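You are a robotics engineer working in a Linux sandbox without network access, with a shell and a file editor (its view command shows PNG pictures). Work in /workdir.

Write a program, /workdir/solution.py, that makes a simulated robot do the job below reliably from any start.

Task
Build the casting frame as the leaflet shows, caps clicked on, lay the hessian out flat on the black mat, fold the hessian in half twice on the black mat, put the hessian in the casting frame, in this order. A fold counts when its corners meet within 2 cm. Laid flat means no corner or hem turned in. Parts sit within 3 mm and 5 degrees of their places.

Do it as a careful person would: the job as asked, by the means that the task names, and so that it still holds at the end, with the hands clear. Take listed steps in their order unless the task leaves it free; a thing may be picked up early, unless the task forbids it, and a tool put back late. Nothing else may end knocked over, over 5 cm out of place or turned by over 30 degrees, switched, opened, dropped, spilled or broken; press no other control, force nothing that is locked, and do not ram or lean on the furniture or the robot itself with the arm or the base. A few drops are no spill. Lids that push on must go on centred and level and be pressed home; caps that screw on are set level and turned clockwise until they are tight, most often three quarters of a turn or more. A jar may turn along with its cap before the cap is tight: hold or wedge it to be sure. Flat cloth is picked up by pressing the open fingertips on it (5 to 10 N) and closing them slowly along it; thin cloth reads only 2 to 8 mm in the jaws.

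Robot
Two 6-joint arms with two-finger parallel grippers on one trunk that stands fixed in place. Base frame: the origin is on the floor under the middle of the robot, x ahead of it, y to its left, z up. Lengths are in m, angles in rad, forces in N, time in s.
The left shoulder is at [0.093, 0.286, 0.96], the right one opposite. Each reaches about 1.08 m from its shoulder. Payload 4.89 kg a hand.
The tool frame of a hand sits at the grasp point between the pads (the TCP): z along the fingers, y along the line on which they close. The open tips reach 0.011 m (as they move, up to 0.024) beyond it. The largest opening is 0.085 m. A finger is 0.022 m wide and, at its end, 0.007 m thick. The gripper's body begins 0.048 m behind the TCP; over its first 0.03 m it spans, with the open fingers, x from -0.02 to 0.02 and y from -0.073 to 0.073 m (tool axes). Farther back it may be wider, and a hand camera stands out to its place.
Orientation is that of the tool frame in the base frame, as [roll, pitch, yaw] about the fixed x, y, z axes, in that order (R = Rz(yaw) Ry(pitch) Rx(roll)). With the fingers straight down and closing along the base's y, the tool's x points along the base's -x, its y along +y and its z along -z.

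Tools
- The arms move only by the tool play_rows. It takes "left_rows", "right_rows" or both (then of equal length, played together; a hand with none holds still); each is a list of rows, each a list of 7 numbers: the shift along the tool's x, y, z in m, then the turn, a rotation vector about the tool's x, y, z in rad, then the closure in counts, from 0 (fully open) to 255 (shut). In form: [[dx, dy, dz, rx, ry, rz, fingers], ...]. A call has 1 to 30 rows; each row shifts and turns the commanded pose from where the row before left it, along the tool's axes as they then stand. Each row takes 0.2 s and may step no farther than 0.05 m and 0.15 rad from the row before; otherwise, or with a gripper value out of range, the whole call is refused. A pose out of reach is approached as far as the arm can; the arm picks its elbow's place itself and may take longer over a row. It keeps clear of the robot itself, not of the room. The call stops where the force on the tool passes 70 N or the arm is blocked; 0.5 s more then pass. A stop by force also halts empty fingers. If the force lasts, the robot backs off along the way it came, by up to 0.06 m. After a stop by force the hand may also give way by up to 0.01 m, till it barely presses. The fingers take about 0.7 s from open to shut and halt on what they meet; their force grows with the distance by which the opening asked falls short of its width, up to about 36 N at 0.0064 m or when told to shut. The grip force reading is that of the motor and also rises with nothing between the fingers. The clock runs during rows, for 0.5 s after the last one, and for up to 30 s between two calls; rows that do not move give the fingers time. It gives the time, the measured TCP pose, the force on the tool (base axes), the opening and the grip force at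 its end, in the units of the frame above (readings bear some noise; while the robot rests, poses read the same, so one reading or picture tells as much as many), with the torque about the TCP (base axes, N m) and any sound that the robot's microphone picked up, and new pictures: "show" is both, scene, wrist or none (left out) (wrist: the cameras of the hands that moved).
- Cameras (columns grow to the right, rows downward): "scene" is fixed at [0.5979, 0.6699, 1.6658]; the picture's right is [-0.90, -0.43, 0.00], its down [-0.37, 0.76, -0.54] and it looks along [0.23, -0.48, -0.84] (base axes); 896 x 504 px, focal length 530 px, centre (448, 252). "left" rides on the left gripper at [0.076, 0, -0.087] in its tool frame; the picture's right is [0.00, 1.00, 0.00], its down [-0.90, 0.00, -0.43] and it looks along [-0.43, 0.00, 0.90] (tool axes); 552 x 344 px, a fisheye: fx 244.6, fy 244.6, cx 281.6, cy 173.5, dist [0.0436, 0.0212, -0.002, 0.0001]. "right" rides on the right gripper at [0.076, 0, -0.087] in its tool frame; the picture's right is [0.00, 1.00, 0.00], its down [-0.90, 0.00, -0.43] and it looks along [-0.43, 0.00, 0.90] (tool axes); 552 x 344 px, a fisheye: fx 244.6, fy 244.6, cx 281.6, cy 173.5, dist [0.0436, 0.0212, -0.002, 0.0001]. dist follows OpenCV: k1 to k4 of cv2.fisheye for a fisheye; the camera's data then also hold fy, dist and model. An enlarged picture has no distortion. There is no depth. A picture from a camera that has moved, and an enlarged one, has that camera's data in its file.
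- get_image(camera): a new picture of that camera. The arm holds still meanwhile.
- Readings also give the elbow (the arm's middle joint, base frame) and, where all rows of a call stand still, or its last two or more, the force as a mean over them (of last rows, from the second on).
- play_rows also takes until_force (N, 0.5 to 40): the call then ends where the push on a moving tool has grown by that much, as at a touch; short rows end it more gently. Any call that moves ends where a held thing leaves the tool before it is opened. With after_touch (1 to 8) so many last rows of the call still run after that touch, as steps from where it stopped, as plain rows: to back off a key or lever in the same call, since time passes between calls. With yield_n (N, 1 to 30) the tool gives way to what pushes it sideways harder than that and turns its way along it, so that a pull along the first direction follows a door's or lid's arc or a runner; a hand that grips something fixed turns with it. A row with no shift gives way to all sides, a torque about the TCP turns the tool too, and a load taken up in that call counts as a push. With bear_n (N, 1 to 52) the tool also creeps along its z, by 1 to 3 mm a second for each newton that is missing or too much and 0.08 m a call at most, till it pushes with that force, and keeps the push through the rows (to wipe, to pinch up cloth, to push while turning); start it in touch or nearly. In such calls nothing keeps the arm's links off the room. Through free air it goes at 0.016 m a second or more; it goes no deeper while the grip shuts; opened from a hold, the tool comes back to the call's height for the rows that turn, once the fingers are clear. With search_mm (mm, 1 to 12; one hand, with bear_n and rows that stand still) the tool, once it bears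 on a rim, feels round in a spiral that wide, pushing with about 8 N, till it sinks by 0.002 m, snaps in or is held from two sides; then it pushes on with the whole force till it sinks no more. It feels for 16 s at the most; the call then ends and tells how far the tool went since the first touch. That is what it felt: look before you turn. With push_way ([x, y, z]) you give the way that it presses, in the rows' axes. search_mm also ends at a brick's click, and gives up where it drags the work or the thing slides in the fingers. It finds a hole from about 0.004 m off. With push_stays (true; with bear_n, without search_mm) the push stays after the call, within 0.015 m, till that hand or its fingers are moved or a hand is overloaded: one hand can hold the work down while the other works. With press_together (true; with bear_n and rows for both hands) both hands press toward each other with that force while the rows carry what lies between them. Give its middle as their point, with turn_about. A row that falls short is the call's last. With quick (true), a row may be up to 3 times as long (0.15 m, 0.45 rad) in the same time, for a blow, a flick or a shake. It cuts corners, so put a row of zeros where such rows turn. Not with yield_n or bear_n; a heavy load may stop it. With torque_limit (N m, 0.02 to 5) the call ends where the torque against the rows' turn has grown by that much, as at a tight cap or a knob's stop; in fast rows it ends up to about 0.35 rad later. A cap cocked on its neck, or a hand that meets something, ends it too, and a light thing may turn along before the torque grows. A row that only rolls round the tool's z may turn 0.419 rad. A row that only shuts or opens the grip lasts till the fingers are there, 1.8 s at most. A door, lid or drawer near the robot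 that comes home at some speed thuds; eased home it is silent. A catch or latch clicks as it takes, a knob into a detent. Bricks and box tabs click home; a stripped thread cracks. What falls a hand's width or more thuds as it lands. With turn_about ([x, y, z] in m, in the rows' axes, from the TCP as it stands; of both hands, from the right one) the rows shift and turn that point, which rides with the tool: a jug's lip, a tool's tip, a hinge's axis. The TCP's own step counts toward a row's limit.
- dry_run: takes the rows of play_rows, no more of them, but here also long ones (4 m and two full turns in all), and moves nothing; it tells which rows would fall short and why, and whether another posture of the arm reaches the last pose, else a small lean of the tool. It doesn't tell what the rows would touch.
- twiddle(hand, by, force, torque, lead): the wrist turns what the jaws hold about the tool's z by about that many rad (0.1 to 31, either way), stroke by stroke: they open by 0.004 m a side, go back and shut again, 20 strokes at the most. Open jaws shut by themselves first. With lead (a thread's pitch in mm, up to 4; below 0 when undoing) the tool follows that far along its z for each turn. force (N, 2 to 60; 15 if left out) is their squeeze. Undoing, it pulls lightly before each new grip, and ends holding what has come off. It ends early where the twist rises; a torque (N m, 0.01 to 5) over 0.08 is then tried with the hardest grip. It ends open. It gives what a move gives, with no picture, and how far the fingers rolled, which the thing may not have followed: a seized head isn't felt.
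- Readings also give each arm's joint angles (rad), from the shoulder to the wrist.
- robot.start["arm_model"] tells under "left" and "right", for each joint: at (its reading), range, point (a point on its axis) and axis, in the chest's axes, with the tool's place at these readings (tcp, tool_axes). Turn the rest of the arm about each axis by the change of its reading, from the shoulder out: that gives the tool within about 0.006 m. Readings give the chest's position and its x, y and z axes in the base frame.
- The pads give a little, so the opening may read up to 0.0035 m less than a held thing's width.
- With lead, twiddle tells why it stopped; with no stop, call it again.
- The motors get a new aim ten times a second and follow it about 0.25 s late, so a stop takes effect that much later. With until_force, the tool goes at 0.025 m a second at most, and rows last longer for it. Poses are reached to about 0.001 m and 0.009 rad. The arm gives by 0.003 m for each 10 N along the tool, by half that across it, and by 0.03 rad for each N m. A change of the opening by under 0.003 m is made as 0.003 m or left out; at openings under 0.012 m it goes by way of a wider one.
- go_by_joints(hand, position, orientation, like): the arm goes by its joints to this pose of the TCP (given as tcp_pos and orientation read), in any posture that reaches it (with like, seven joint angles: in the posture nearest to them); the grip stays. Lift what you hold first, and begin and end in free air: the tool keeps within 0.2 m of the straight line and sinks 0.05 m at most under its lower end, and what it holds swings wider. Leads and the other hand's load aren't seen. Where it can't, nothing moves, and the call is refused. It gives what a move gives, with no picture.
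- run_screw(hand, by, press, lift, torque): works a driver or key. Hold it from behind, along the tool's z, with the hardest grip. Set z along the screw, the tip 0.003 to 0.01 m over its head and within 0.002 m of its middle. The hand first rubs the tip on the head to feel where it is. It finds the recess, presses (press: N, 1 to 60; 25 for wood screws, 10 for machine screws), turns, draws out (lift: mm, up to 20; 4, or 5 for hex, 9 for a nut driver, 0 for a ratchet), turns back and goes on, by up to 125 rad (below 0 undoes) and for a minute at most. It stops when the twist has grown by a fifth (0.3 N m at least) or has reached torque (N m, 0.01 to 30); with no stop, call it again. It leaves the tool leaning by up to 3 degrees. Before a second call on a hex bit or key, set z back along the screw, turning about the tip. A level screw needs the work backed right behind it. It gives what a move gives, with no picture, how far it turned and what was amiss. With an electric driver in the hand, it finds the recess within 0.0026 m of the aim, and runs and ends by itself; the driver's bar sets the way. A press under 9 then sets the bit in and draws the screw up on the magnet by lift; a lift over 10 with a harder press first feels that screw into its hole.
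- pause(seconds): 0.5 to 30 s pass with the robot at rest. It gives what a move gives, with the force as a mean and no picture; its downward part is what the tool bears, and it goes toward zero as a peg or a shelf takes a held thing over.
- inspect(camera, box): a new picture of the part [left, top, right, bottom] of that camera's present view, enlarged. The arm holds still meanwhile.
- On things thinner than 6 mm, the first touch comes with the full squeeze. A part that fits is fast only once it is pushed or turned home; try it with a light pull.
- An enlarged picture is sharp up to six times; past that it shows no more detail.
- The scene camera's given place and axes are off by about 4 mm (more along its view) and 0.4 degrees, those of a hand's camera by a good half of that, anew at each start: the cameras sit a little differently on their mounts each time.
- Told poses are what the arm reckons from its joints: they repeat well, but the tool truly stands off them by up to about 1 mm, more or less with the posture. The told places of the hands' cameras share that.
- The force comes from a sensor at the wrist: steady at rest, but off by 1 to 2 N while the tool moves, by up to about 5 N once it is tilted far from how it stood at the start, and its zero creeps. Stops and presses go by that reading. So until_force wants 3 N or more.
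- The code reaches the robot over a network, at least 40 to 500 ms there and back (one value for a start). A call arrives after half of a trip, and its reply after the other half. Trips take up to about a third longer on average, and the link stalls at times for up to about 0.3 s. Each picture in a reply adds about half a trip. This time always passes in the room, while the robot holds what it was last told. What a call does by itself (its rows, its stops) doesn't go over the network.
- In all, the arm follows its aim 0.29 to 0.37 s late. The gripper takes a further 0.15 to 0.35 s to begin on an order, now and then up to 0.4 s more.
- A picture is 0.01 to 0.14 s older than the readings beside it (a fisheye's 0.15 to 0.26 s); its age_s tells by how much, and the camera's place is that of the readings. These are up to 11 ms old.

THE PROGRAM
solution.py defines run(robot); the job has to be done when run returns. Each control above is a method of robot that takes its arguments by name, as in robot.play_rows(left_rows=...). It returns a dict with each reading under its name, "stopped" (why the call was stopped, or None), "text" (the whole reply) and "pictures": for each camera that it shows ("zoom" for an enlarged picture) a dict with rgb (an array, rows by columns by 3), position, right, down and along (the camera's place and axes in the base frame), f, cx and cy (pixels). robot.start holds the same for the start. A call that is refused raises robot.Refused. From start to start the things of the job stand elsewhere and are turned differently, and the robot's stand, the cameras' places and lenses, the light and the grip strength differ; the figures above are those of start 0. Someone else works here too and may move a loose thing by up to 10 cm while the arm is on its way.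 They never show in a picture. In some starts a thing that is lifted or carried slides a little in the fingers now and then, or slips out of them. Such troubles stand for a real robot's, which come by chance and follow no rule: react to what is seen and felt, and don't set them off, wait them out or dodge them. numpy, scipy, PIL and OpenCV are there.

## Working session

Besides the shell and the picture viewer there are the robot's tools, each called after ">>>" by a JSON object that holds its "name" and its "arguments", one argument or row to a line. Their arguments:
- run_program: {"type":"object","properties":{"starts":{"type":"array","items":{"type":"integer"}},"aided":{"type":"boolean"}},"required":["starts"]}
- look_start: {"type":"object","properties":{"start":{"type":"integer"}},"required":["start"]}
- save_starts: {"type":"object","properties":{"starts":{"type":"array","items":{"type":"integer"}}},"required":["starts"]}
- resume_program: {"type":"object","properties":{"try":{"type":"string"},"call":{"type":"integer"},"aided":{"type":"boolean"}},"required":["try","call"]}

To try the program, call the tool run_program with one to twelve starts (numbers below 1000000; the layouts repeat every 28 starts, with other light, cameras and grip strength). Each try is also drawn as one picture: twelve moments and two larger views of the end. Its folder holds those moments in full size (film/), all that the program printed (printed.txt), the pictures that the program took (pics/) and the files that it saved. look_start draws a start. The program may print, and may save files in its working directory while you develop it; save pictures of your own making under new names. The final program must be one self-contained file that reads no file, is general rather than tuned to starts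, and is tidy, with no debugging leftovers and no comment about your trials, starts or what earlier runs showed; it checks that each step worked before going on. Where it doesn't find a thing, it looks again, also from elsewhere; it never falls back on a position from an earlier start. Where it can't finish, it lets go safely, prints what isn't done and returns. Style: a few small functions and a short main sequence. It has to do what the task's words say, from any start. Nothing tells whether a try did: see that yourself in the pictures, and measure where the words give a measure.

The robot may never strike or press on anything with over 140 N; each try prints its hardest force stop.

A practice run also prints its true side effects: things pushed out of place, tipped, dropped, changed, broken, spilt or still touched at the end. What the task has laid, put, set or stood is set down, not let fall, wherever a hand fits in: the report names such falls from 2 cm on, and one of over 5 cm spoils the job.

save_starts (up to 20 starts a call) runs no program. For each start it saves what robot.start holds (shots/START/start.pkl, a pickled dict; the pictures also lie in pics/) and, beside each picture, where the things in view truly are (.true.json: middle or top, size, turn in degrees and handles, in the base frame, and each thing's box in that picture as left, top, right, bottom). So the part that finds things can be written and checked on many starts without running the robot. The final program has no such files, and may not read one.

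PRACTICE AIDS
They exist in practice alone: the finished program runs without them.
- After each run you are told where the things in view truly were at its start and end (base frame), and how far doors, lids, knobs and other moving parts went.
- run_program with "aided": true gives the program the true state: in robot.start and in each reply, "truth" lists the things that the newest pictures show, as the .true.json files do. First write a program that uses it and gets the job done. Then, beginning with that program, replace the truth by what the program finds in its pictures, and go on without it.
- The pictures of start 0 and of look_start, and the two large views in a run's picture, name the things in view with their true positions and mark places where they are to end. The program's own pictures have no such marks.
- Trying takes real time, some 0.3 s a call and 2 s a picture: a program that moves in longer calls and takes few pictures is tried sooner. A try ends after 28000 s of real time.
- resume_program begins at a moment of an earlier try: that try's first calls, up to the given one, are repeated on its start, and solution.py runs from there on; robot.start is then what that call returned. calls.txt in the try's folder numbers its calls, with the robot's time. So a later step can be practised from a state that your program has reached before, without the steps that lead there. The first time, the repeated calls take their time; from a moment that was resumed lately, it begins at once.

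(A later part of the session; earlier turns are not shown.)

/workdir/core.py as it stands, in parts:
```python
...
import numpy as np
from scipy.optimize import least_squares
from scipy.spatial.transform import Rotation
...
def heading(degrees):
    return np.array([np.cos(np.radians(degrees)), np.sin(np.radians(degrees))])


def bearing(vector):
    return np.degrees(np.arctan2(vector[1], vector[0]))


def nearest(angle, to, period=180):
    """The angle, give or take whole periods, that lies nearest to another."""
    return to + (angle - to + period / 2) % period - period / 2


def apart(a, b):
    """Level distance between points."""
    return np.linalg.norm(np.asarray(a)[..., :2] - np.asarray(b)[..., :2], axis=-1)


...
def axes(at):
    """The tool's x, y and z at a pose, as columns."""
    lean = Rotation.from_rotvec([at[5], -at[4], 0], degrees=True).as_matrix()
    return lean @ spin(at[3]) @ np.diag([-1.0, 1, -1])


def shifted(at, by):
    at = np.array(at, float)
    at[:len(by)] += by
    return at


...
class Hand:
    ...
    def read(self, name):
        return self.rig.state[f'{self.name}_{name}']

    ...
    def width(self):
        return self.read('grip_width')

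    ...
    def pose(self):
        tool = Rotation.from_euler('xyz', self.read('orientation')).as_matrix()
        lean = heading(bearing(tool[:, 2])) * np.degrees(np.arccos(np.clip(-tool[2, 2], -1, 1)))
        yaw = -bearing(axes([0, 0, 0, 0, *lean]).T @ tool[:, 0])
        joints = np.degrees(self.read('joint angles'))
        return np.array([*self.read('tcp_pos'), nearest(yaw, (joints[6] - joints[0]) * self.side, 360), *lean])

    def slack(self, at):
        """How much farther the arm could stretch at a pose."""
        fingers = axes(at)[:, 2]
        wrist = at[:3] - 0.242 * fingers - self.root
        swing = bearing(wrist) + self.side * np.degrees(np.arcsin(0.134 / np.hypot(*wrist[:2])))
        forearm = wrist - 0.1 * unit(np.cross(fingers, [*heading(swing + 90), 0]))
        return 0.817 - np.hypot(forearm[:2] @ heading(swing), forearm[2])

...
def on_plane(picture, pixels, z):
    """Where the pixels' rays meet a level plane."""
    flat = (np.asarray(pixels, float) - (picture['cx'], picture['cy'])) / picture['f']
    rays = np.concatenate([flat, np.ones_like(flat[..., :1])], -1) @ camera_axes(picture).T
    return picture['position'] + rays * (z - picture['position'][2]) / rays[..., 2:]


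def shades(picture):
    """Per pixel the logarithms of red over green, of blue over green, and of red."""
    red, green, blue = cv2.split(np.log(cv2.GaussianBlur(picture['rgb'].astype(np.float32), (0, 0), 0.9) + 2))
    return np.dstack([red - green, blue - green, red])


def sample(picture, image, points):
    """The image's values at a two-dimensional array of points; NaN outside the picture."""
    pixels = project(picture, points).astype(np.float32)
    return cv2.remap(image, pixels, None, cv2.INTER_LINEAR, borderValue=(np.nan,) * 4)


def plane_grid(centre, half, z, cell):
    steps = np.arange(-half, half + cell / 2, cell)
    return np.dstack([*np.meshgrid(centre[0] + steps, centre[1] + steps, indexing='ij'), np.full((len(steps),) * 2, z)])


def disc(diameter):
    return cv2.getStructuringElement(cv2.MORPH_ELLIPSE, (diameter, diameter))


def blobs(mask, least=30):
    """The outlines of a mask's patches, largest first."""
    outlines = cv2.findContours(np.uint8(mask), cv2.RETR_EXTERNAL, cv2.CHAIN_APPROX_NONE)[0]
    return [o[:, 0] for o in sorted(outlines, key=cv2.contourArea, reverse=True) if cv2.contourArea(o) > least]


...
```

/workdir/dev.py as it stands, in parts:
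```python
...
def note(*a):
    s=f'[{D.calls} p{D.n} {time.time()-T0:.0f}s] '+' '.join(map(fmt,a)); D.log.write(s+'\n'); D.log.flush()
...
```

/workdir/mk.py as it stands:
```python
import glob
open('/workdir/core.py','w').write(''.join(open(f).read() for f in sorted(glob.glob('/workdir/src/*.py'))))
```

View /workdir/v/a.jpg

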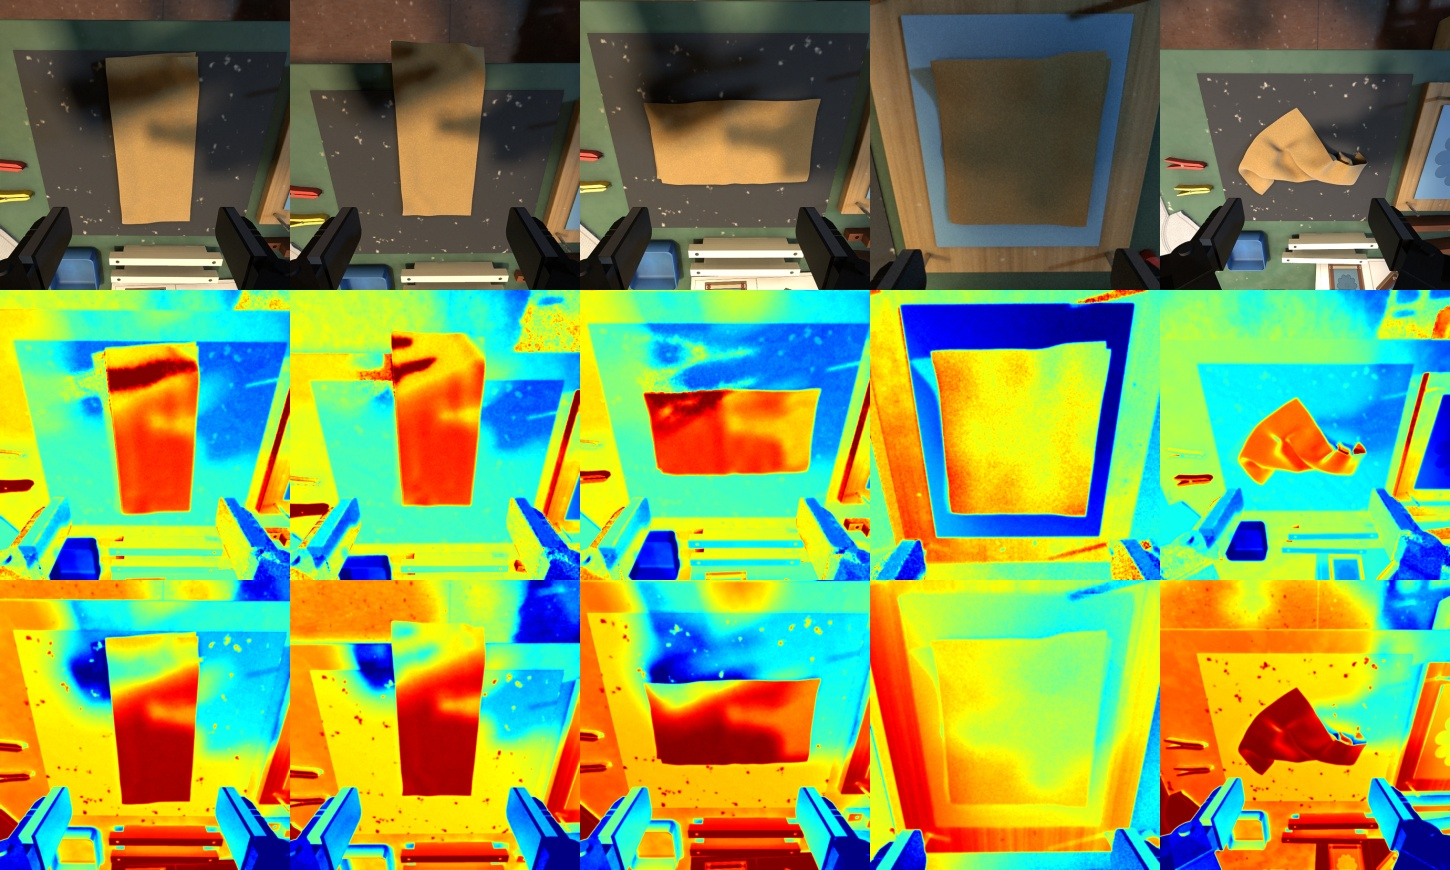

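```bash
cd /workdir && cat > src/d_see_cloth.py <<'E'


# ---------------------------------------------------------------- finding the mat and the hessian

HESSIAN = np.array([0.273, 0.254])
MAT = np.array([0.32, 0.37, 0.002])
Mat = namedtuple('Mat', 'near y z edge')            # x of its near side, y of its middle, its top, x of the table's edge


def runs_of(flags, along):
    """The stretches of a line over which flags hold, as (from, to)."""
    ends = np.flatnonzero(np.diff(np.r_[0, flags, 0])).reshape(-1, 2)
    return [(along[a], along[b - 1]) for a, b in ends if b - a > 8]


def see_mat(picture, z):
    """The black mat and the table's edge, told by the green of the table; or None."""
    grid = plane_grid(on_plane(picture, (276, 200), z), 0.26, z, 0.001)
    redness, blueness, _ = cv2.split(sample(picture, shades(picture), grid))
    green = (redness < 0.05) & (redness + blueness < -0.16) & (2 * redness - blueness < 0.2)
    strips = runs_of(green[:, 160:360].mean(1) > 0.5, grid[:, 0, 0])
    if not strips:
        return None
    edge, near = strips[0]
    beside = (grid[:, 0, 0] > near + 0.01) & (grid[:, 0, 0] < near + 0.15)
    for right, left in runs_of(green[beside].mean(0) < 0.5, grid[0, :, 1]):
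        if abs(left - right - MAT[1]) < 0.02:
            return Mat(near, (left + right) / 2, z, edge)
    return None


def see_hessian(picture, low, high, z):
    """The hessian's outline within a box, anticlockwise with a point every mm; or None."""
    grid = plane_grid(np.add(low, high) / 2, np.subtract(high, low).max() / 2, z, 0.0007)
    image = np.nan_to_num(sample(picture, shades(picture), grid))
    redness, blueness, light = cv2.split(image)
    inside = np.all((grid[..., :2] > low) & (grid[..., :2] < high), -1)
    cloth = blobs(cv2.erode(np.uint8(inside & (blueness < -0.33) & (redness > 0.05)), disc(9)), 5000)
    if not cloth:
        return None
    seeds = np.int32(cv2.erode(np.uint8((blueness > -0.2) | (redness < -0.05)), disc(5)) | ~inside)
    cv2.fillPoly(seeds, cloth[:1], 2)
    regions = cv2.watershed(np.uint8(np.clip(np.dstack([light * 45, 128 + 120 * image[..., :2]]), 0, 255)), seeds)
    pixels = blobs(cv2.morphologyEx(np.uint8(regions != 1), cv2.MORPH_OPEN, disc(3)))[0]
    outline = gaussian_filter1d(grid[pixels[:, 1], pixels[:, 0], :2], 1.5, axis=0, mode='wrap')
    way = np.r_[0, np.cumsum(apart(outline[1:], outline[:-1]))]
    return np.array([np.interp(np.arange(0, way[-1], 0.001), way, part) for part in outline.T]).T


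def sharp_corners(outline):
    """The outline's right-angled corners, as (index, bearing into the cloth)."""
    def arms(reach):
        ahead, behind = (np.roll(outline, k, 0) - outline for k in (-reach, reach))
        return bearing(ahead.T), (bearing(behind.T) - bearing(ahead.T)) % 360
    (_, close), (ahead, wide) = arms(10), arms(25)
    tips = (close == minimum_filter1d(close, 41, mode='wrap')) & (close < 120) & (np.abs(wide - 88) < 25)
    return [(i, ahead[i] + wide[i] / 2) for i in np.flatnonzero(tips)]


def quadrangle(outline):
    """Where the four sides' lines meet: near left, near right, far right, far left."""
    centre, _, turn = cv2.minAreaRect(np.float32(outline))
    lines = []
    for facing in nearest(turn, 0, 90) + np.array([90, 180, 270, 0]):
        out, along = (outline - centre) @ heading(facing), (outline - centre) @ heading(facing + 90)
        side = outline[(out > 0) & (np.abs(along) < 0.75 * along.max())]
        dx, dy, x, y = cv2.fitLine(np.float32(side * 1000), cv2.DIST_L1, 0, 0.01, 0.01).ravel()
        lines.append(np.cross((x / 1000, y / 1000, 1), (dx, dy, 0)))
    meets = np.cross(lines, np.roll(lines, -1, 0))
    return meets[:, :2] / meets[:, 2:]


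def extent(corners):
    """A quadrangle's length away from the robot and its width."""
    return apart(corners, np.roll(corners, 1, 0)).reshape(2, 2).mean(0)


def is_oblong(outline, size, slack):
    """Whether an outline fills an oblong of a size, right into its corners."""
    corners = quadrangle(outline)
    filled = cv2.contourArea(np.float32(outline)) / cv2.contourArea(np.float32(corners))
    blunt = apart(outline[:, None], corners).min(0).max()
    misfit = np.abs(np.sort(extent(corners)) - np.sort(size)).max()
    note('oblong', corners, extent(corners), filled, blunt, misfit)
    return misfit < slack and blunt < slack and abs(filled - 1) < 0.04
E
python3 - <<'E'
import re
s=open('/workdir/src/a_base.py').read()
s=s.replace("from scipy.optimize import least_squares","from scipy.ndimage import gaussian_filter1d, minimum_filter1d\nfrom scipy.optimize import least_squares")
s=s.replace('''def shifted(at, by):''','''def pose_with(position, tool, yaw):
    """The pose that has these axes, its yaw nearest to the one given."""
    lean = heading(bearing(tool[:, 2])) * np.degrees(np.arccos(np.clip(-tool[2, 2], -1, 1)))
    return np.array([*position, nearest(-bearing(axes([0, 0, 0, 0, *lean]).T @ tool[:, 0]), yaw, 360), *lean])


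def shifted(at, by):''')
a=s.index("        lean = heading(bearing(tool[:, 2])) * np.degrees(np.arccos(np.clip(-tool[2, 2], -1, 1)))\n        yaw =")
b=s.index("    def slack")
s=s[:a]+'''        joints = np.degrees(self.read('joint angles'))
        return pose_with(self.read('tcp_pos'), tool, (joints[6] - joints[0]) * self.side)

'''+s[b:]
open('/workdir/src/a_base.py','w').write(s)
E
python3 mk.py; cat > /tmp/s.py <<'E'
import sys,pickle,glob,cv2,numpy as np
sys.path.insert(0,'/workdir')
import core
from core import *
np.set_printoptions(precision=4,suppress=True,linewidth=200)
core.note=print
T=np.array([[0.867,-0.114],[0.679,-0.031]])
for d in sorted(glob.glob('runs/052*')):
    F=pickle.load(open(d+'/frame.pk','rb')); z=F[2]+0.002; out=[]
    for n in (7,8,9,10):
        p=pickle.load(open(d+'/p%03d.pkl'%n,'rb'))
        o=see_hessian(p,(0.6,-0.2),(0.96,0.17),z+0.001)
        cs=sharp_corners(o); P=np.array([o[i] for i,a in cs]); k=apart(P[:,None],T).argmin(0)
        out.append(f"{len(cs)} {np.round((P[k]-T)*1000).astype(int).ravel()}{[int(cs[j][1]%360) for j in k]}")
        if n==9: m=see_mat(p,z)
    print(d[-2:],np.array(m),*out)
print([(o[i],i,a) for i,a in cs],len(o))
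E
python3 /tmp/s.py
```

```text
30 [ 0.6242 -0.0136  0.7421  0.5892] 3 [-1  2 -1  0][186, 349] 3 [ 2 -3  0 -1][182, 347] 3 [ 0  2 -1  1][186, 348] 3 [1 1 0 2][185, 348]
31 [ 0.6253 -0.0176  0.7424  0.5923] 3 [-1 -2  1 -3][182, 349] 3 [-3  2  0  1][187, 347] 4 [-3 -2  0 -3][184, 349] 3 [-3 -3  0 -2][182, 348]
32 [ 0.6233 -0.0137  0.7429  0.5903] 3 [-4  1 -1  1][182, 349] 2 [ -1   5  87 128][186, 333] 3 [-4  1 -2  1][184, 349] 3 [-4  2 -2  1][186, 348]
33 [ 0.6293 -0.0174  0.7424  0.5953] 3 [ 4 -2  5 -2][183, 348] 2 [ -2  -3  85 121][184, 332] 3 [-98 166   5  -2][14, 348] 2 [-183   81    5   -2][348, 348]
34 [ 0.6233 -0.0153  0.7431  0.5893] 3 [-2 -1 -2 -1][182, 348] 3 [-3  3 -2  3][186, 347] 4 [-2  0 -2  0][184, 349] 2 [-189   83   -1    0][348, 348]
35 [ 0.6237 -0.0135  0.7425  0.5897] 3 [-4  2 -2  3][184, 347] 3 [-2  5  0  3][187, 349] 3 [-5  2 -2  2][185, 347] 1 [-190   85   -2    2][348, 348]
36 [ 0.6221 -0.0143  0.7424  0.5911] 3 [-5  2 -1  1][182, 348] 3 [-4  7  1  7][186, 345] 5 [-7  3 -2  0][185, 349] 2 [-191   84   -3    1][347, 347]
37 [ 0.623  -0.0163  0.7427  0.59  ] 3 [-3 -2 -2 -2][183, 349] 1 [-102  208   86  125][334, 334] 4 [-3 -3 -2 -2][182, 349] 2 [-190   82   -2   -1][347, 347]
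38 [ 0.6306 -0.0171  0.7415  0.5976] 3 [ 4 -1  6 -2][183, 348] 3 [-2  2  1 -1][188, 348] 4 [ 3 -1  6 -1][185, 348] 3 [-90 170   5  -1][13, 347]
39 [ 0.625  -0.0139  0.7423  0.592 ] 3 [0 1 1 1][181, 348] 2 [-186   84    2    1][348, 348] 3 [-103  169    1    2][15, 347] 3 [0 3 0 1][187, 348]
40 [ 0.628  -0.0159  0.742   0.594 ] 3 [1 0 3 0][184, 348] 2 [ -1   1  86 126][183, 332] 4 [ 1 -1  3 -2][184, 349] 3 [-95 171   3  -2][18, 349]
41 [ 0.6293 -0.0161  0.7422  0.5963] 3 [ 5  0  5 -1][185, 349] 3 [ 1 -4  1 -4][186, 347] 3 [6 0 6 0][186, 347] 3 [ 8 -4  6 -1][182, 348]
[(array([ 0.8748, -0.1178]), np.int64(266), np.float64(182.0265711836712)), (array([0.8132, 0.0861]), np.int64(520), np.float64(-80.80911090075809)), (array([ 0.6854, -0.0316]), np.int64(713), np.float64(-11.480163100320063))] 716
```

```bash
cd /workdir && ls && wc -l src/*.py && cat src/a_base.py
```

```text
__pycache__
core.py
dev.py
kin.py
lib.py
m.py
mk.py
ms.py
ortho.py
pics
runs
sh.py
shots
solution.py
src
start0
t_lay.py
t_pinch.py
tile.py
v
x.py
  228 src/a_base.py
  122 src/b_see.py
  242 src/c_frame.py
   85 src/d_see_cloth.py
  677 total
"""Builds the casting frame, lays the hessian out, folds it twice and puts it in the frame.

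A hand's pose is [x, y, z, yaw, lean_x, lean_y]: the TCP in m, then in degrees the turn about the
vertical and how far the fingertips lean toward +x and +y. The jaws close across the yaw's heading.
"""
import itertools
from collections import namedtuple

import cv2
import numpy as np
from scipy.ndimage import gaussian_filter1d, minimum_filter1d
from scipy.optimize import least_squares
from scipy.spatial.transform import Rotation

OPEN = 0.085                    # widest opening of the jaws
TIP = 0.0235                    # how far the nearly shut fingertips reach beyond the TCP
CAMERA = np.array([0.076, 0, -0.087])
UP = np.array([0, 0, 1.0])


class Stuck(Exception):
    """A step of the job could not be done."""


# ---------------------------------------------------------------- geometry

def unit(vector):
    return np.asarray(vector, float) / np.linalg.norm(vector)


def heading(degrees):
    return np.array([np.cos(np.radians(degrees)), np.sin(np.radians(degrees))])


def bearing(vector):
    return np.degrees(np.arctan2(vector[1], vector[0]))


def nearest(angle, to, period=180):
    """The angle, give or take whole periods, that lies nearest to another."""
    return to + (angle - to + period / 2) % period - period / 2


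def apart(a, b):
    """Level distance between points."""
    return np.linalg.norm(np.asarray(a)[..., :2] - np.asarray(b)[..., :2], axis=-1)


def spin(yaw):
    return Rotation.from_euler('z', yaw, degrees=True).as_matrix()


def pose(xy, z, yaw=0, lean=(0, 0)):
    return np.array([xy[0], xy[1], z, yaw, *lean], float)


def axes(at):
    """The tool's x, y and z at a pose, as columns."""
    lean = Rotation.from_rotvec([at[5], -at[4], 0], degrees=True).as_matrix()
    return lean @ spin(at[3]) @ np.diag([-1.0, 1, -1])


def pose_with(position, tool, yaw):
    """The pose that has these axes, its yaw nearest to the one given."""
    lean = heading(bearing(tool[:, 2])) * np.degrees(np.arccos(np.clip(-tool[2, 2], -1, 1)))
    return np.array([*position, nearest(-bearing(axes([0, 0, 0, 0, *lean]).T @ tool[:, 0]), yaw, 360), *lean])


def shifted(at, by):
    at = np.array(at, float)
    at[:len(by)] += by
    return at


def backed(at, distance):
    return shifted(at, -distance * axes(at)[:, 2])


# ---------------------------------------------------------------- arms

class Hand:
    def __init__(self, rig, name):
        self.rig, self.name = rig, name
        self.side = 1 if name == 'left' else -1
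        self.root = np.array([0.06, 0.42 * self.side, 0.96])
        self.opening = self.width if self.read('gripper_force') < 5 else 0.0
        self.mount_error = np.zeros(6)

    def read(self, name):
        return self.rig.state[f'{self.name}_{name}']

    @property
    def width(self):
        return self.read('grip_width')

    @property
    def pose(self):
        tool = Rotation.from_euler('xyz', self.read('orientation')).as_matrix()
        joints = np.degrees(self.read('joint angles'))
        return pose_with(self.read('tcp_pos'), tool, (joints[6] - joints[0]) * self.side)

    def slack(self, at):
        """How much farther the arm could stretch at a pose."""
        fingers = axes(at)[:, 2]
        wrist = at[:3] - 0.242 * fingers - self.root
        swing = bearing(wrist) + self.side * np.degrees(np.arcsin(0.134 / np.hypot(*wrist[:2])))
        forearm = wrist - 0.1 * unit(np.cross(fingers, [*heading(swing + 90), 0]))
        return 0.817 - np.hypot(forearm[:2] @ heading(swing), forearm[2])

    def reachable(self, at, margin=0.008):
        """The pose, leaning outward as far as the arm needs."""
        at = np.array(at, float)
        while self.slack(at) < margin and np.hypot(*at[4:]) < 65:
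            at[4:] += 0.5 * unit((at[:3] - self.root)[:2])
        return at

    def go(self, *goals, **options):
        return self.rig.move(*[{self: goal} for goal in goals], **options)

    def settle(self, at):
        """Goes to a pose and takes out what is left of the arm's error."""
        for _ in range(4):
            self.go(at, still=1)
            error = np.abs(self.pose - at)
            if error[:3].max() < 0.0003 and error[3:].max() < 0.12:
                break

    def feel(self, to, force=4):
        """Moves gently toward a pose; tells whether something was met on the way."""
        return not self.go(to, step=0.005, until_force=force)

    def grip(self, opening, **options):
        self.go((None, opening), still=2, **options)

    def look(self, half=160, row=160):
        """An undistorted picture from the hand's camera."""
        box = [281 - half, row - half, 281 + half, row + half]
        return remounted(self.rig.robot.inspect(camera=self.name, box=box)['pictures']['zoom'], self.mount_error)


class Rig:
    def __init__(self, robot):
        self.robot, self.state = robot, robot.start
        self.left, self.right = Hand(self, 'left'), Hand(self, 'right')

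    def move(self, *legs, step=0.04, turn=7.5, jaw=1.0, still=0, **options):
        """Plays legs, each {hand: pose or (pose, opening)}; tells whether they ran to their end."""
        ways = {hand: [np.r_[hand.pose, hand.opening]] for leg in legs for hand in leg}
        for leg in legs:
            changes = {}
            for hand, way in ways.items():
                at, opening = leg[hand] if isinstance(leg.get(hand), tuple) else (leg.get(hand), None)
                goal = np.r_[way[-1][:6] if at is None else hand.reachable(at),
                             way[-1][6] if opening is None else opening]
                changes[hand] = goal - way[-1]
            count = int(np.ceil(max(max(np.linalg.norm(d[:3]) / step, np.linalg.norm(d[3:6]) / turn,
                                        abs(d[6]) / jaw, 1e-3) for d in changes.values())))
            for hand, way in ways.items():
                between = [way[-1] + changes[hand] * (i + 1) / count for i in range(count)]
                way += [np.r_[hand.reachable(at[:6], 0.004), at[6]] for at in between]
        for way in ways.values():
            way += [way[-1]] * still
        for first in range(0, len(way) - 1, 30):
            parts = {hand: way[first:first + 31] for hand, way in ways.items()}
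            self.state = self.robot.play_rows(**{f'{h.name}_rows': rows(part) for h, part in parts.items()}, **options)
            for hand, part in parts.items():
                hand.opening = part[-1][6]
            if self.state['stopped'] or any('out of reach' in key for key in self.state):
                return False
        return True


def rows(way):
    return [[*map(float, axes(a).T @ (b - a)[:3]),
             *map(float, Rotation.from_matrix(axes(a).T @ axes(b)).as_rotvec()),
             int(np.clip(round((0.0853 - b[6]) / 0.000334), 0, 255))] for a, b in zip(way, way[1:])]


# ---------------------------------------------------------------- pictures

def camera_axes(picture):
    return np.array([picture['right'], picture['down'], picture['along']]).T


def remounted(picture, error):
    """The picture with its camera shifted and turned by the error of its mount."""
    frame = camera_axes(picture)
    right, down, along = (frame @ Rotation.from_rotvec(error[3:]).as_matrix()).T
    return {**picture, 'position': picture['position'] + frame @ error[:3], 'right': right, 'down': down, 'along': along}


def project(picture, points):
    local = (np.asarray(points, float) - picture['position']) @ camera_axes(picture)
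    return local[..., :2] / np.maximum(local[..., 2:], 1e-3) * picture['f'] + (picture['cx'], picture['cy'])


def on_plane(picture, pixels, z):
    """Where the pixels' rays meet a level plane."""
    flat = (np.asarray(pixels, float) - (picture['cx'], picture['cy'])) / picture['f']
    rays = np.concatenate([flat, np.ones_like(flat[..., :1])], -1) @ camera_axes(picture).T
    return picture['position'] + rays * (z - picture['position'][2]) / rays[..., 2:]


def shades(picture):
    """Per pixel the logarithms of red over green, of blue over green, and of red."""
    red, green, blue = cv2.split(np.log(cv2.GaussianBlur(picture['rgb'].astype(np.float32), (0, 0), 0.9) + 2))
    return np.dstack([red - green, blue - green, red])


def sample(picture, image, points):
    """The image's values at a two-dimensional array of points; NaN outside the picture."""
    pixels = project(picture, points).astype(np.float32)
    return cv2.remap(image, pixels, None, cv2.INTER_LINEAR, borderValue=(np.nan,) * 4)


def plane_grid(centre, half, z, cell):
    steps = np.arange(-half, half + cell / 2, cell)
    return np.dstack([*np.meshgrid(centre[0] + steps, centre[1] + steps, indexing='ij'), np.full((len(steps),) * 2, z)])


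def disc(diameter):
    return cv2.getStructuringElement(cv2.MORPH_ELLIPSE, (diameter, diameter))


def blobs(mask, least=30):
    """The outlines of a mask's patches, largest first."""
    outlines = cv2.findContours(np.uint8(mask), cv2.RETR_EXTERNAL, cv2.CHAIN_APPROX_NONE)[0]
    return [o[:, 0] for o in sorted(outlines, key=cv2.contourArea, reverse=True) if cv2.contourArea(o) > least]
```

```bash
cd /workdir && cat src/b_see.py src/c_frame.py
```

```text
# ---------------------------------------------------------------- finding the frame's parts

Fence = namedtuple('Fence', 'name length hole tongue redness contrast')     # hole: from the middle; tongue: below the top
LONG = Fence('long fence', 0.248, 0.108, 0.018, (0.2, 0.85), 0.2)
SHORT = Fence('short fence', 0.218, 0.093, 0.0, (-0.35, 0.22), 0.4)
THICK, TALL, TONGUE = 0.018, 0.036, 0.026           # a fence's section, and the length of a tongue
CAP = 0.018                                         # a cap's width and height
INLAY = np.array([0.097, 0.082])                    # half the size of the blue inlay
INLAY_TOP, BASE_TOP, PIN_TOP = 0.019, 0.018, 0.066  # above the table
Frame = namedtuple('Frame', 'centre yaw table')


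def inlay_outline(picture, z):
    """The outline of the blue patch that has the inlay's size, or None."""
    rgb = cv2.GaussianBlur(picture['rgb'].astype(np.float32), (0, 0), 0.9)
    for outline in blobs(rgb[..., 2] > rgb[..., 0], 3000) + blobs(shades(picture)[..., 1] > 0.12, 3000):
        size = sorted(cv2.minAreaRect(np.float32(on_plane(picture, outline, z)[:, :2]))[1], reverse=True)
        if np.abs(size / (2 * INLAY) - 1).max() < 0.2:
            return outline[::max(1, len(outline) // 200)]
    return None


def inlay_guess(picture, outline, z):
    centre, size, yaw = cv2.minAreaRect(np.float32(on_plane(picture, outline, z)[:, :2]))
    return np.array([*centre, z, nearest(yaw + 90 * (size[1] > size[0]), 0)])


def fit_inlay(views, guess):
    """From (picture, outline) pairs: the inlay's x, y, z and yaw, the error of the camera's mount, the misfit."""
    def misfit(p):
        local = [(on_plane(remounted(picture, p[4:]), outline, p[2]) - p[:3]) @ spin(p[3]) for picture, outline in views]
        return 1000 * np.r_[(np.abs(np.vstack(local)[:, :2]) - INLAY).max(1), p[4:7], 0.6 * p[7:]]
    best = least_squares(misfit, np.r_[guess, np.zeros(6)], loss='soft_l1', x_scale=np.r_[[1e-3] * 3, 0.1, [1e-3] * 6])
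    return best.x[:4], best.x[4:], np.percentile(np.abs(best.fun), 80) / 1000


def fence_edges(kind, gap):
    """For each edge of a fence's top, points just inside and just outside it; the origin is the top's middle."""
    run, edges = np.linspace(-1, 1, 24), []
    for sign in (1, -1):
        ring = np.array([*heading(172 * run), 0 * run]).T
        edges += [[np.c_[run * (kind.length / 2 - TONGUE), 0 * run + sign * (THICK / 2 + d), 0 * run] for d in (-gap, gap)],
                  [np.c_[0 * run + sign * (kind.length / 2 + d), run * 0.006, 0 * run - kind.tongue] for d in (-gap, gap)],
                  [ring * (0.0037 - d) + (sign * kind.hole, 0, -kind.tongue) for d in (-gap, gap)]]
    return np.array(edges)


def edge_steps(picture, image, kind, origins, turns, gap):
    """For fences at several places: the image's mean step from outside to inside across each edge."""
    edges = fence_edges(kind, gap)
    points = origins[:, None] + edges.reshape(-1, 3) @ turns.swapaxes(1, 2)
    values = sample(picture, image, points).reshape(len(points), *edges.shape)
    return np.nan_to_num(values[:, :, 0] - values[:, :, 1]).mean(2)


def fit_fence(picture, kind, middle, turn, spread):
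    """Lays a fence on the picture's edges, starting from its top's middle and its axes.

    Gives the shift (m) and the turn (degrees) in those axes, which spread limits, and the steps in
    colour across the two sides, the two ends and the two holes.
    """
    def placed(moves):
        return middle + moves[:, :3] @ turn.T, turn @ Rotation.from_rotvec(moves[:, 3:], degrees=True).as_matrix()
    image, random = shades(picture), np.random.default_rng(0)
    pixel = np.linalg.norm(middle - picture['position']) / picture['f']
    trials = random.uniform(-1, 1, (3000, 6)) * spread
    for gap in np.geomspace(0.0025, max(0.0004, 0.8 * pixel), 9):
        steps = np.linalg.norm(edge_steps(picture, image, kind, *placed(trials), gap), axis=-1)
        elite = trials[np.argsort(-np.sqrt(steps) @ np.tile([2, 1, 1], 2))[:40]]
        trials = elite[random.integers(20, size=500)] + 0.6 * np.subtract(*elite[random.integers(40, size=(2, 500))])
    best = np.median(elite, 0)
    return best, edge_steps(picture, image, kind, *placed(best[None]), 0.002)[0].reshape(2, 3, 3).swapaxes(0, 1)


def fit_standing(picture, kind, middle, yaw):
    """x, y and yaw of a level fence whose top's middle is near a point, and the steps across its edges."""
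    move, steps = fit_fence(picture, kind, middle, spin(yaw), (0.022, 0.006, 0, 0, 0, 3))
    return np.array([*(middle + spin(yaw) @ move[:3])[:2], yaw + move[5]]), steps


def strip_kernel(length, yaw, cell):
    """Rewards a strip as wide as a fence and marks down what goes on beyond its ends."""
    along, across, _ = np.abs(plane_grid((0, 0), 0.15, 0, cell) @ spin(yaw)).transpose(2, 0, 1)
    inside = (across < 0.007) & (along < length / 2)
    beyond = (across < 0.007) & (np.abs(along - length / 2 - 0.016) < 0.009)
    return np.float32(inside / inside.sum() - 0.25 * beyond / beyond.sum())


def see_fences(picture, kind, table):
    """x, y and yaw of the fences of a kind that stand on the table."""
    cell, top = 0.002, table + TALL
    grid = plane_grid(on_plane(picture, (276, 250), top), 0.42, top, cell)
    redness, blueness, light = cv2.split(np.nan_to_num(sample(picture, shades(picture), grid)))
    ridge = cv2.morphologyEx(light, cv2.MORPH_TOPHAT, disc(15)) > kind.contrast
    mask = np.float32(ridge & (redness > kind.redness[0]) & (redness < kind.redness[1]) & (blueness < 0.2))
    yaws = np.arange(-150, 30, 2.0)
    scores = np.array([cv2.filter2D(mask, -1, strip_kernel(kind.length, yaw, cell)) for yaw in yaws])
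    found = []
    while scores.max() > 0.55:
        turn, row, column = np.unravel_index(scores.argmax(), scores.shape)
        along, across, _ = np.abs((grid - grid[row, column]) @ spin(yaws[turn])).transpose(2, 0, 1)
        scores[:, (along < 0.15) & (across < 0.017)] = 0
        fence, steps = fit_standing(picture, kind, grid[row, column], yaws[turn])
        sides, ends, holes = steps[..., 2]
        if min(sides.min(), ends.max(), holes.max()) > 0.22:
            found.append(fence)
    return found


def see_caps(picture, z):
    """The middles of the red caps, taken to lie at a height."""
    redness = shades(picture)[..., 0]
    found = []
    for outline in blobs(cv2.morphologyEx(np.uint8(redness > 0.72), cv2.MORPH_OPEN, disc(3)), 25):
        pixel, size, _ = cv2.minAreaRect(outline)
        middle = on_plane(picture, pixel, z)
        size = np.array(size) / picture['f'] * ((middle - picture['position']) @ picture['along'])
        if 0.8 * CAP < size.min() and size.max() < 1.9 * CAP and 1 < outline.min() and outline.max() < len(redness) - 2:
            found.append(middle)
    return found


# ---------------------------------------------------------------- building the frame

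LOOKOUTS = [pose((0.84, 0.22), 1.12, 0, (8, 0)), pose((0.70, 0.38), 1.10), pose((0.74, 0.0), 1.10),
            pose((0.78, 0.50), 1.08, -90), pose((0.80, 0.15), 1.05, -130)]
TRAVEL = 0.13           # height of the TCP over the table on the way
TRIES = 5


def rise(hand, z):
    if hand.pose[2] < z:
        hand.go(shifted(hand.pose, (0, 0, z - hand.pose[2])))


def search(hand, see, what, first=0):
    """Looks from one place after another till see(picture) gives something."""
    for lookout in LOOKOUTS[first:] + LOOKOUTS[:first]:
        hand.go((lookout, OPEN), still=1)
        found = see(hand.look(172, 172))
        if len(found):
            return found
    raise Stuck(f'no {what} is to be seen')


def camera_over(point, z, yaw, tilt=0):
    """The pose from which the upper middle of the hand's picture falls on a point."""
    at = pose(point, z, yaw, -tilt * heading(yaw))
    camera, gaze = at[:3] + axes(at) @ CAMERA, axes(at) @ (-0.26, 0, 0.97)
    return shifted(at, (point[:3] - camera - gaze * (point[2] - camera[2]) / gaze[2])[:2])


def find_frame(hand, z=0.76):
    """Measures the base from several sides; the same pictures tell how the camera sits on the hand."""
    def see(picture):
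        outline = inlay_outline(picture, z)
        return [] if outline is None else inlay_guess(picture, outline, z)
    for _ in range(TRIES):
        guess, views = search(hand, see, 'base', first=1), []
        for yaw, height, tilt in ((60, 0.19, 12), (0, 0.17, 0), (-40, 0.24, -10), (-90, 0.19, 8), (-150, 0.17, 0)):
            hand.go(camera_over(guess, z + height, yaw, tilt), still=2)
            picture = hand.look(130, 130)
            views += [(picture, outline) for outline in [inlay_outline(picture, z)] if outline is not None]
        if len(views) >= 4:
            inlay, error, misfit = fit_inlay(views, guess)
            note('frame', inlay, error * 1000, misfit)
            if misfit < 0.0012:
                hand.mount_error += error
                return Frame(inlay[:2], inlay[3], inlay[2] - INLAY_TOP)
    raise Stuck('the base could not be measured')


def on_frame(frame, x, y, height):
    return np.r_[frame.centre, frame.table] + spin(frame.yaw) @ (x, y, height)


def over_base(frame, point):
    return np.all(np.abs((np.r_[point[:2] - frame.centre, 0] @ spin(frame.yaw))[:2]) < INLAY + 0.03)


def fence_grip(hand, fence, offset, table):
    """The pose and opening for taking a fence beside its middle, tipped over it as far as the reach needs."""
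    top = fence[:2] - offset * heading(fence[2])
    outward = heading(fence[2] + 90) * np.sign(heading(fence[2] + 90) @ (top - hand.root[:2]))
    for tilt in range(56):
        cos, sin = heading(tilt)
        depth = 0.022 * cos ** 2
        excess = (depth + THICK / 2 * sin) * sin / cos
        at = pose(top, table + TALL, fence[2], tilt * outward)
        at = backed(shifted(at, -excess / 2 * np.r_[cos * outward, sin]), TIP - depth)
        if hand.slack(at) > 0.009:
            return at, THICK * cos + excess + 0.008
    return None, None


def take_fence(hand, kind, frame):
    """Takes the nearest loose fence of a kind; gives how far from its middle, or None if that failed."""
    def loose(picture):
        return [f for f in see_fences(picture, kind, frame.table) if not over_base(frame, f)]
    fence = min(search(hand, loose, kind.name), key=lambda f: f[0])
    for _ in range(TRIES):
        for offset in (kind.hole - CAMERA[0], 0.06):
            at, opening = fence_grip(hand, fence, offset, frame.table)
            if at is not None and np.hypot(*at[4:]) < 30:
                break
        if at is None:
            raise Stuck(f'a {kind.name} is out of reach')
        hover = backed(at, 0.075)
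        hand.go((shifted(hover, (0, 0, max(0, frame.table + TRAVEL - hover[2]))), OPEN), hover, still=2)
        seen = loose(hand.look())
        if not seen:
            return None
        before, fence = fence, min(seen, key=lambda f: apart(f, fence))
        note('fence', fence, at, opening)
        if apart(fence, before) < 0.008:
            break
    at, opening = fence_grip(hand, fence, offset, frame.table)
    hand.go((backed(at, 0.06), opening), backed(at, 0.032), still=1)
    if not hand.feel(at, 6):
        hand.grip(0, jaw=0.004)
        note('gripped', hand)
        if abs(hand.width - THICK) < 0.004:
            return offset
        hand.grip(opening, jaw=0.004)
    hand.go(hover)
    return None


def fence_in_hand(hand, kind, offset):
    """How far the held fence's middle lies from the TCP along the fence; None if it is not there."""
    if abs(hand.width - THICK) > 0.004:
        return None
    at, turn = hand.pose, axes(hand.pose) @ np.diag([-1.0, 1, -1])
    move, steps = fit_fence(hand.look(100, 100), kind, at[:3] + turn @ (offset, 0, -0.003), turn, (0.02, 0.0015, 0.01, 0, 0, 0))
    note('in hand', move[:3] * 1000, np.linalg.norm(steps, axis=-1).ravel(), [(t['centre'], t['tilt']) for t in truth(kind.name)])
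    return offset + move[0]


def jiggle(hand, about, radius, force):
    """Circles round a place while bearing down lightly."""
    circle = [pose(about[:2] + radius * heading(angle), hand.pose[2], about[3]) for angle in range(0, 721, 45)]
    hand.go(*circle, pose(about, hand.pose[2], about[3]), still=1, bear_n=force)


def lower_on_pins(hand, home, slack):
    """Lowers the held part, jiggling it where it catches; tells whether it got near home."""
    for radius in (0.002, 0.002, 0.003, 0.004, None):
        hand.feel(shifted(home, (0, 0, -0.012)), 12)
        note('down', hand, home, [(t['centre'], t['tilt']) for t in truth('short fence')])
        if hand.pose[2] < home[2] + slack:
            return True
        if radius:
            jiggle(hand, home, radius, 6)
            note('jiggled', hand)
    return False


def seat_fence(hand, kind, offset, place, yaw, frame):
    """Lowers the held fence onto its two pins, its top's middle to a place; tells whether it went home."""
    hand.go(pose(place[:2] - offset * heading(yaw), frame.table + TRAVEL, yaw), still=2, step=0.03)
    offset = fence_in_hand(hand, kind, offset)
    if offset is None:
        return False
    home = pose(place[:2] - offset * heading(yaw), place[2] + 0.002, yaw)
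    hand.settle(shifted(home, (0, 0, 0.044 + kind.tongue)))
    note('above', hand, home)
    return lower_on_pins(hand, home, 0.004)


def set_down(hand, at, table):
    """Stands the held part on the table and lets go."""
    rise(hand, table + 0.075)
    hand.go(shifted(at, (0, 0, hand.pose[2] - at[2])), shifted(at, (0, 0, 0.03)), step=0.03)
    hand.feel(shifted(at, (0, 0, -0.015)), 10)
    note('set down', hand)
    hand.grip(0.04, jaw=0.004)
    rise(hand, table + TRAVEL)


def fit_a_fence(hand, kind, place, yaw, frame):
    for _ in range(TRIES):
        offset = take_fence(hand, kind, frame)
        if offset is None:
            continue
        if np.hypot(*hand.pose[4:]) < 28:
            rise(hand, frame.table + TRAVEL)
            if seat_fence(hand, kind, offset, place, yaw, frame):
                hand.grip(0.032, jaw=0.005)
                rise(hand, frame.table + TRAVEL)
                return
            raise Stuck('not seated')
        across = nearest(frame.yaw + 90, -60)
        set_down(hand, pose(on_frame(frame, 0.168, 0, 0)[:2] - offset * heading(across), frame.table + TALL, across), frame.table)
    raise Stuck(f'a {kind.name} would not go on its pins')


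def build_frame(hand, frame):
    for side in (-1, 1):
        fit_a_fence(hand, LONG, on_frame(frame, 0, side * (SHORT.hole + 0.0004), BASE_TOP + TALL), frame.yaw, frame)
    for side in (-1, 1):
        fit_a_fence(hand, SHORT, on_frame(frame, side * (LONG.hole + 0.0007), 0, BASE_TOP + TALL), nearest(frame.yaw + 90, -60), frame)
    for x, y in itertools.product((-1, 1), repeat=2):
        fit_a_cap(hand, on_frame(frame, x * LONG.hole, y * SHORT.hole, PIN_TOP), frame)


def cap_yaw(cap, others, frame):
    """The yaw at which the fingers, coming down beside a cap, stay clearest of the other caps and the base."""
    def room(yaw):
        fingers = [cap[:2] + side * out * heading(yaw + 90) + along * heading(yaw)
                   for side in (-1, 1) for out in (0.016, 0.028) for along in (-0.011, 0, 0.011)]
        to_base = (np.abs((fingers - frame.centre) @ spin(frame.yaw)[:2, :2]) - INLAY - 0.033).max(1).min()
        return min([0.012, to_base] + [apart(fingers, other).min() - CAP / 2 for other in others])
    return max(range(-135, 45, 15), key=lambda yaw: room(yaw) - 1e-5 * abs(yaw + 90))


def take_cap(hand, frame):
    """Takes a loose cap; tells whether it is in the jaws."""
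    def loose(picture):
        return [cap for cap in see_caps(picture, frame.table + CAP / 2)
                if not over_base(frame, cap) and apart(cap, hand.root) < 1.05]
    caps = search(hand, loose, 'loose cap', first=1)
    cap = min(caps, key=lambda c: c[0])
    for _ in range(TRIES):
        yaw = cap_yaw(cap, [other for other in caps if apart(other, cap) > 0.01], frame)
        hand.go((pose(cap[:2] + 0.05 * heading(yaw), frame.table + 0.11, yaw), OPEN), still=2)
        caps = loose(hand.look(130, 130))
        if not caps:
            return False
        before, cap = cap, min(caps, key=lambda c: apart(c, cap))
        note('cap', cap, yaw)
        if apart(cap, before) < 0.008:
            break
    at = pose(cap, frame.table + 0.004 + TIP, yaw)
    hand.go((shifted(at, (0, 0, 0.07)), CAP + 0.012))
    hand.settle(shifted(at, (0, 0, 0.022)))
    if not hand.feel(at, 6):
        hand.grip(0, jaw=0.005)
        note('gripped', hand)
        if abs(hand.width - CAP) < 0.004:
            return True
        hand.grip(CAP + 0.012, jaw=0.005)
    rise(hand, frame.table + TRAVEL)
    return False


def fit_a_cap(hand, pin, frame):
    for _ in range(TRIES):
        if not take_cap(hand, frame):
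            continue
        rise(hand, frame.table + 0.11)
        home = pose(pin, frame.table + BASE_TOP + TALL + 0.004 + TIP, hand.pose[3])
        hand.go(shifted(home, (0, 0, 0.03)), step=0.03)
        hand.settle(shifted(home, (0, 0, 0.018)))
        hand.look(70, 190)
        hand.feel(shifted(home, (0, 0, -0.01)), 4)
        note('touch', hand, home)
        hand.feel(shifted(home, (0, 0, -0.015)), 35)
        note('press', hand, home)
        hand.grip(0.03, jaw=0.005)
        hand.look(70, 190)
        rise(hand, frame.table + 0.11)
        return
```

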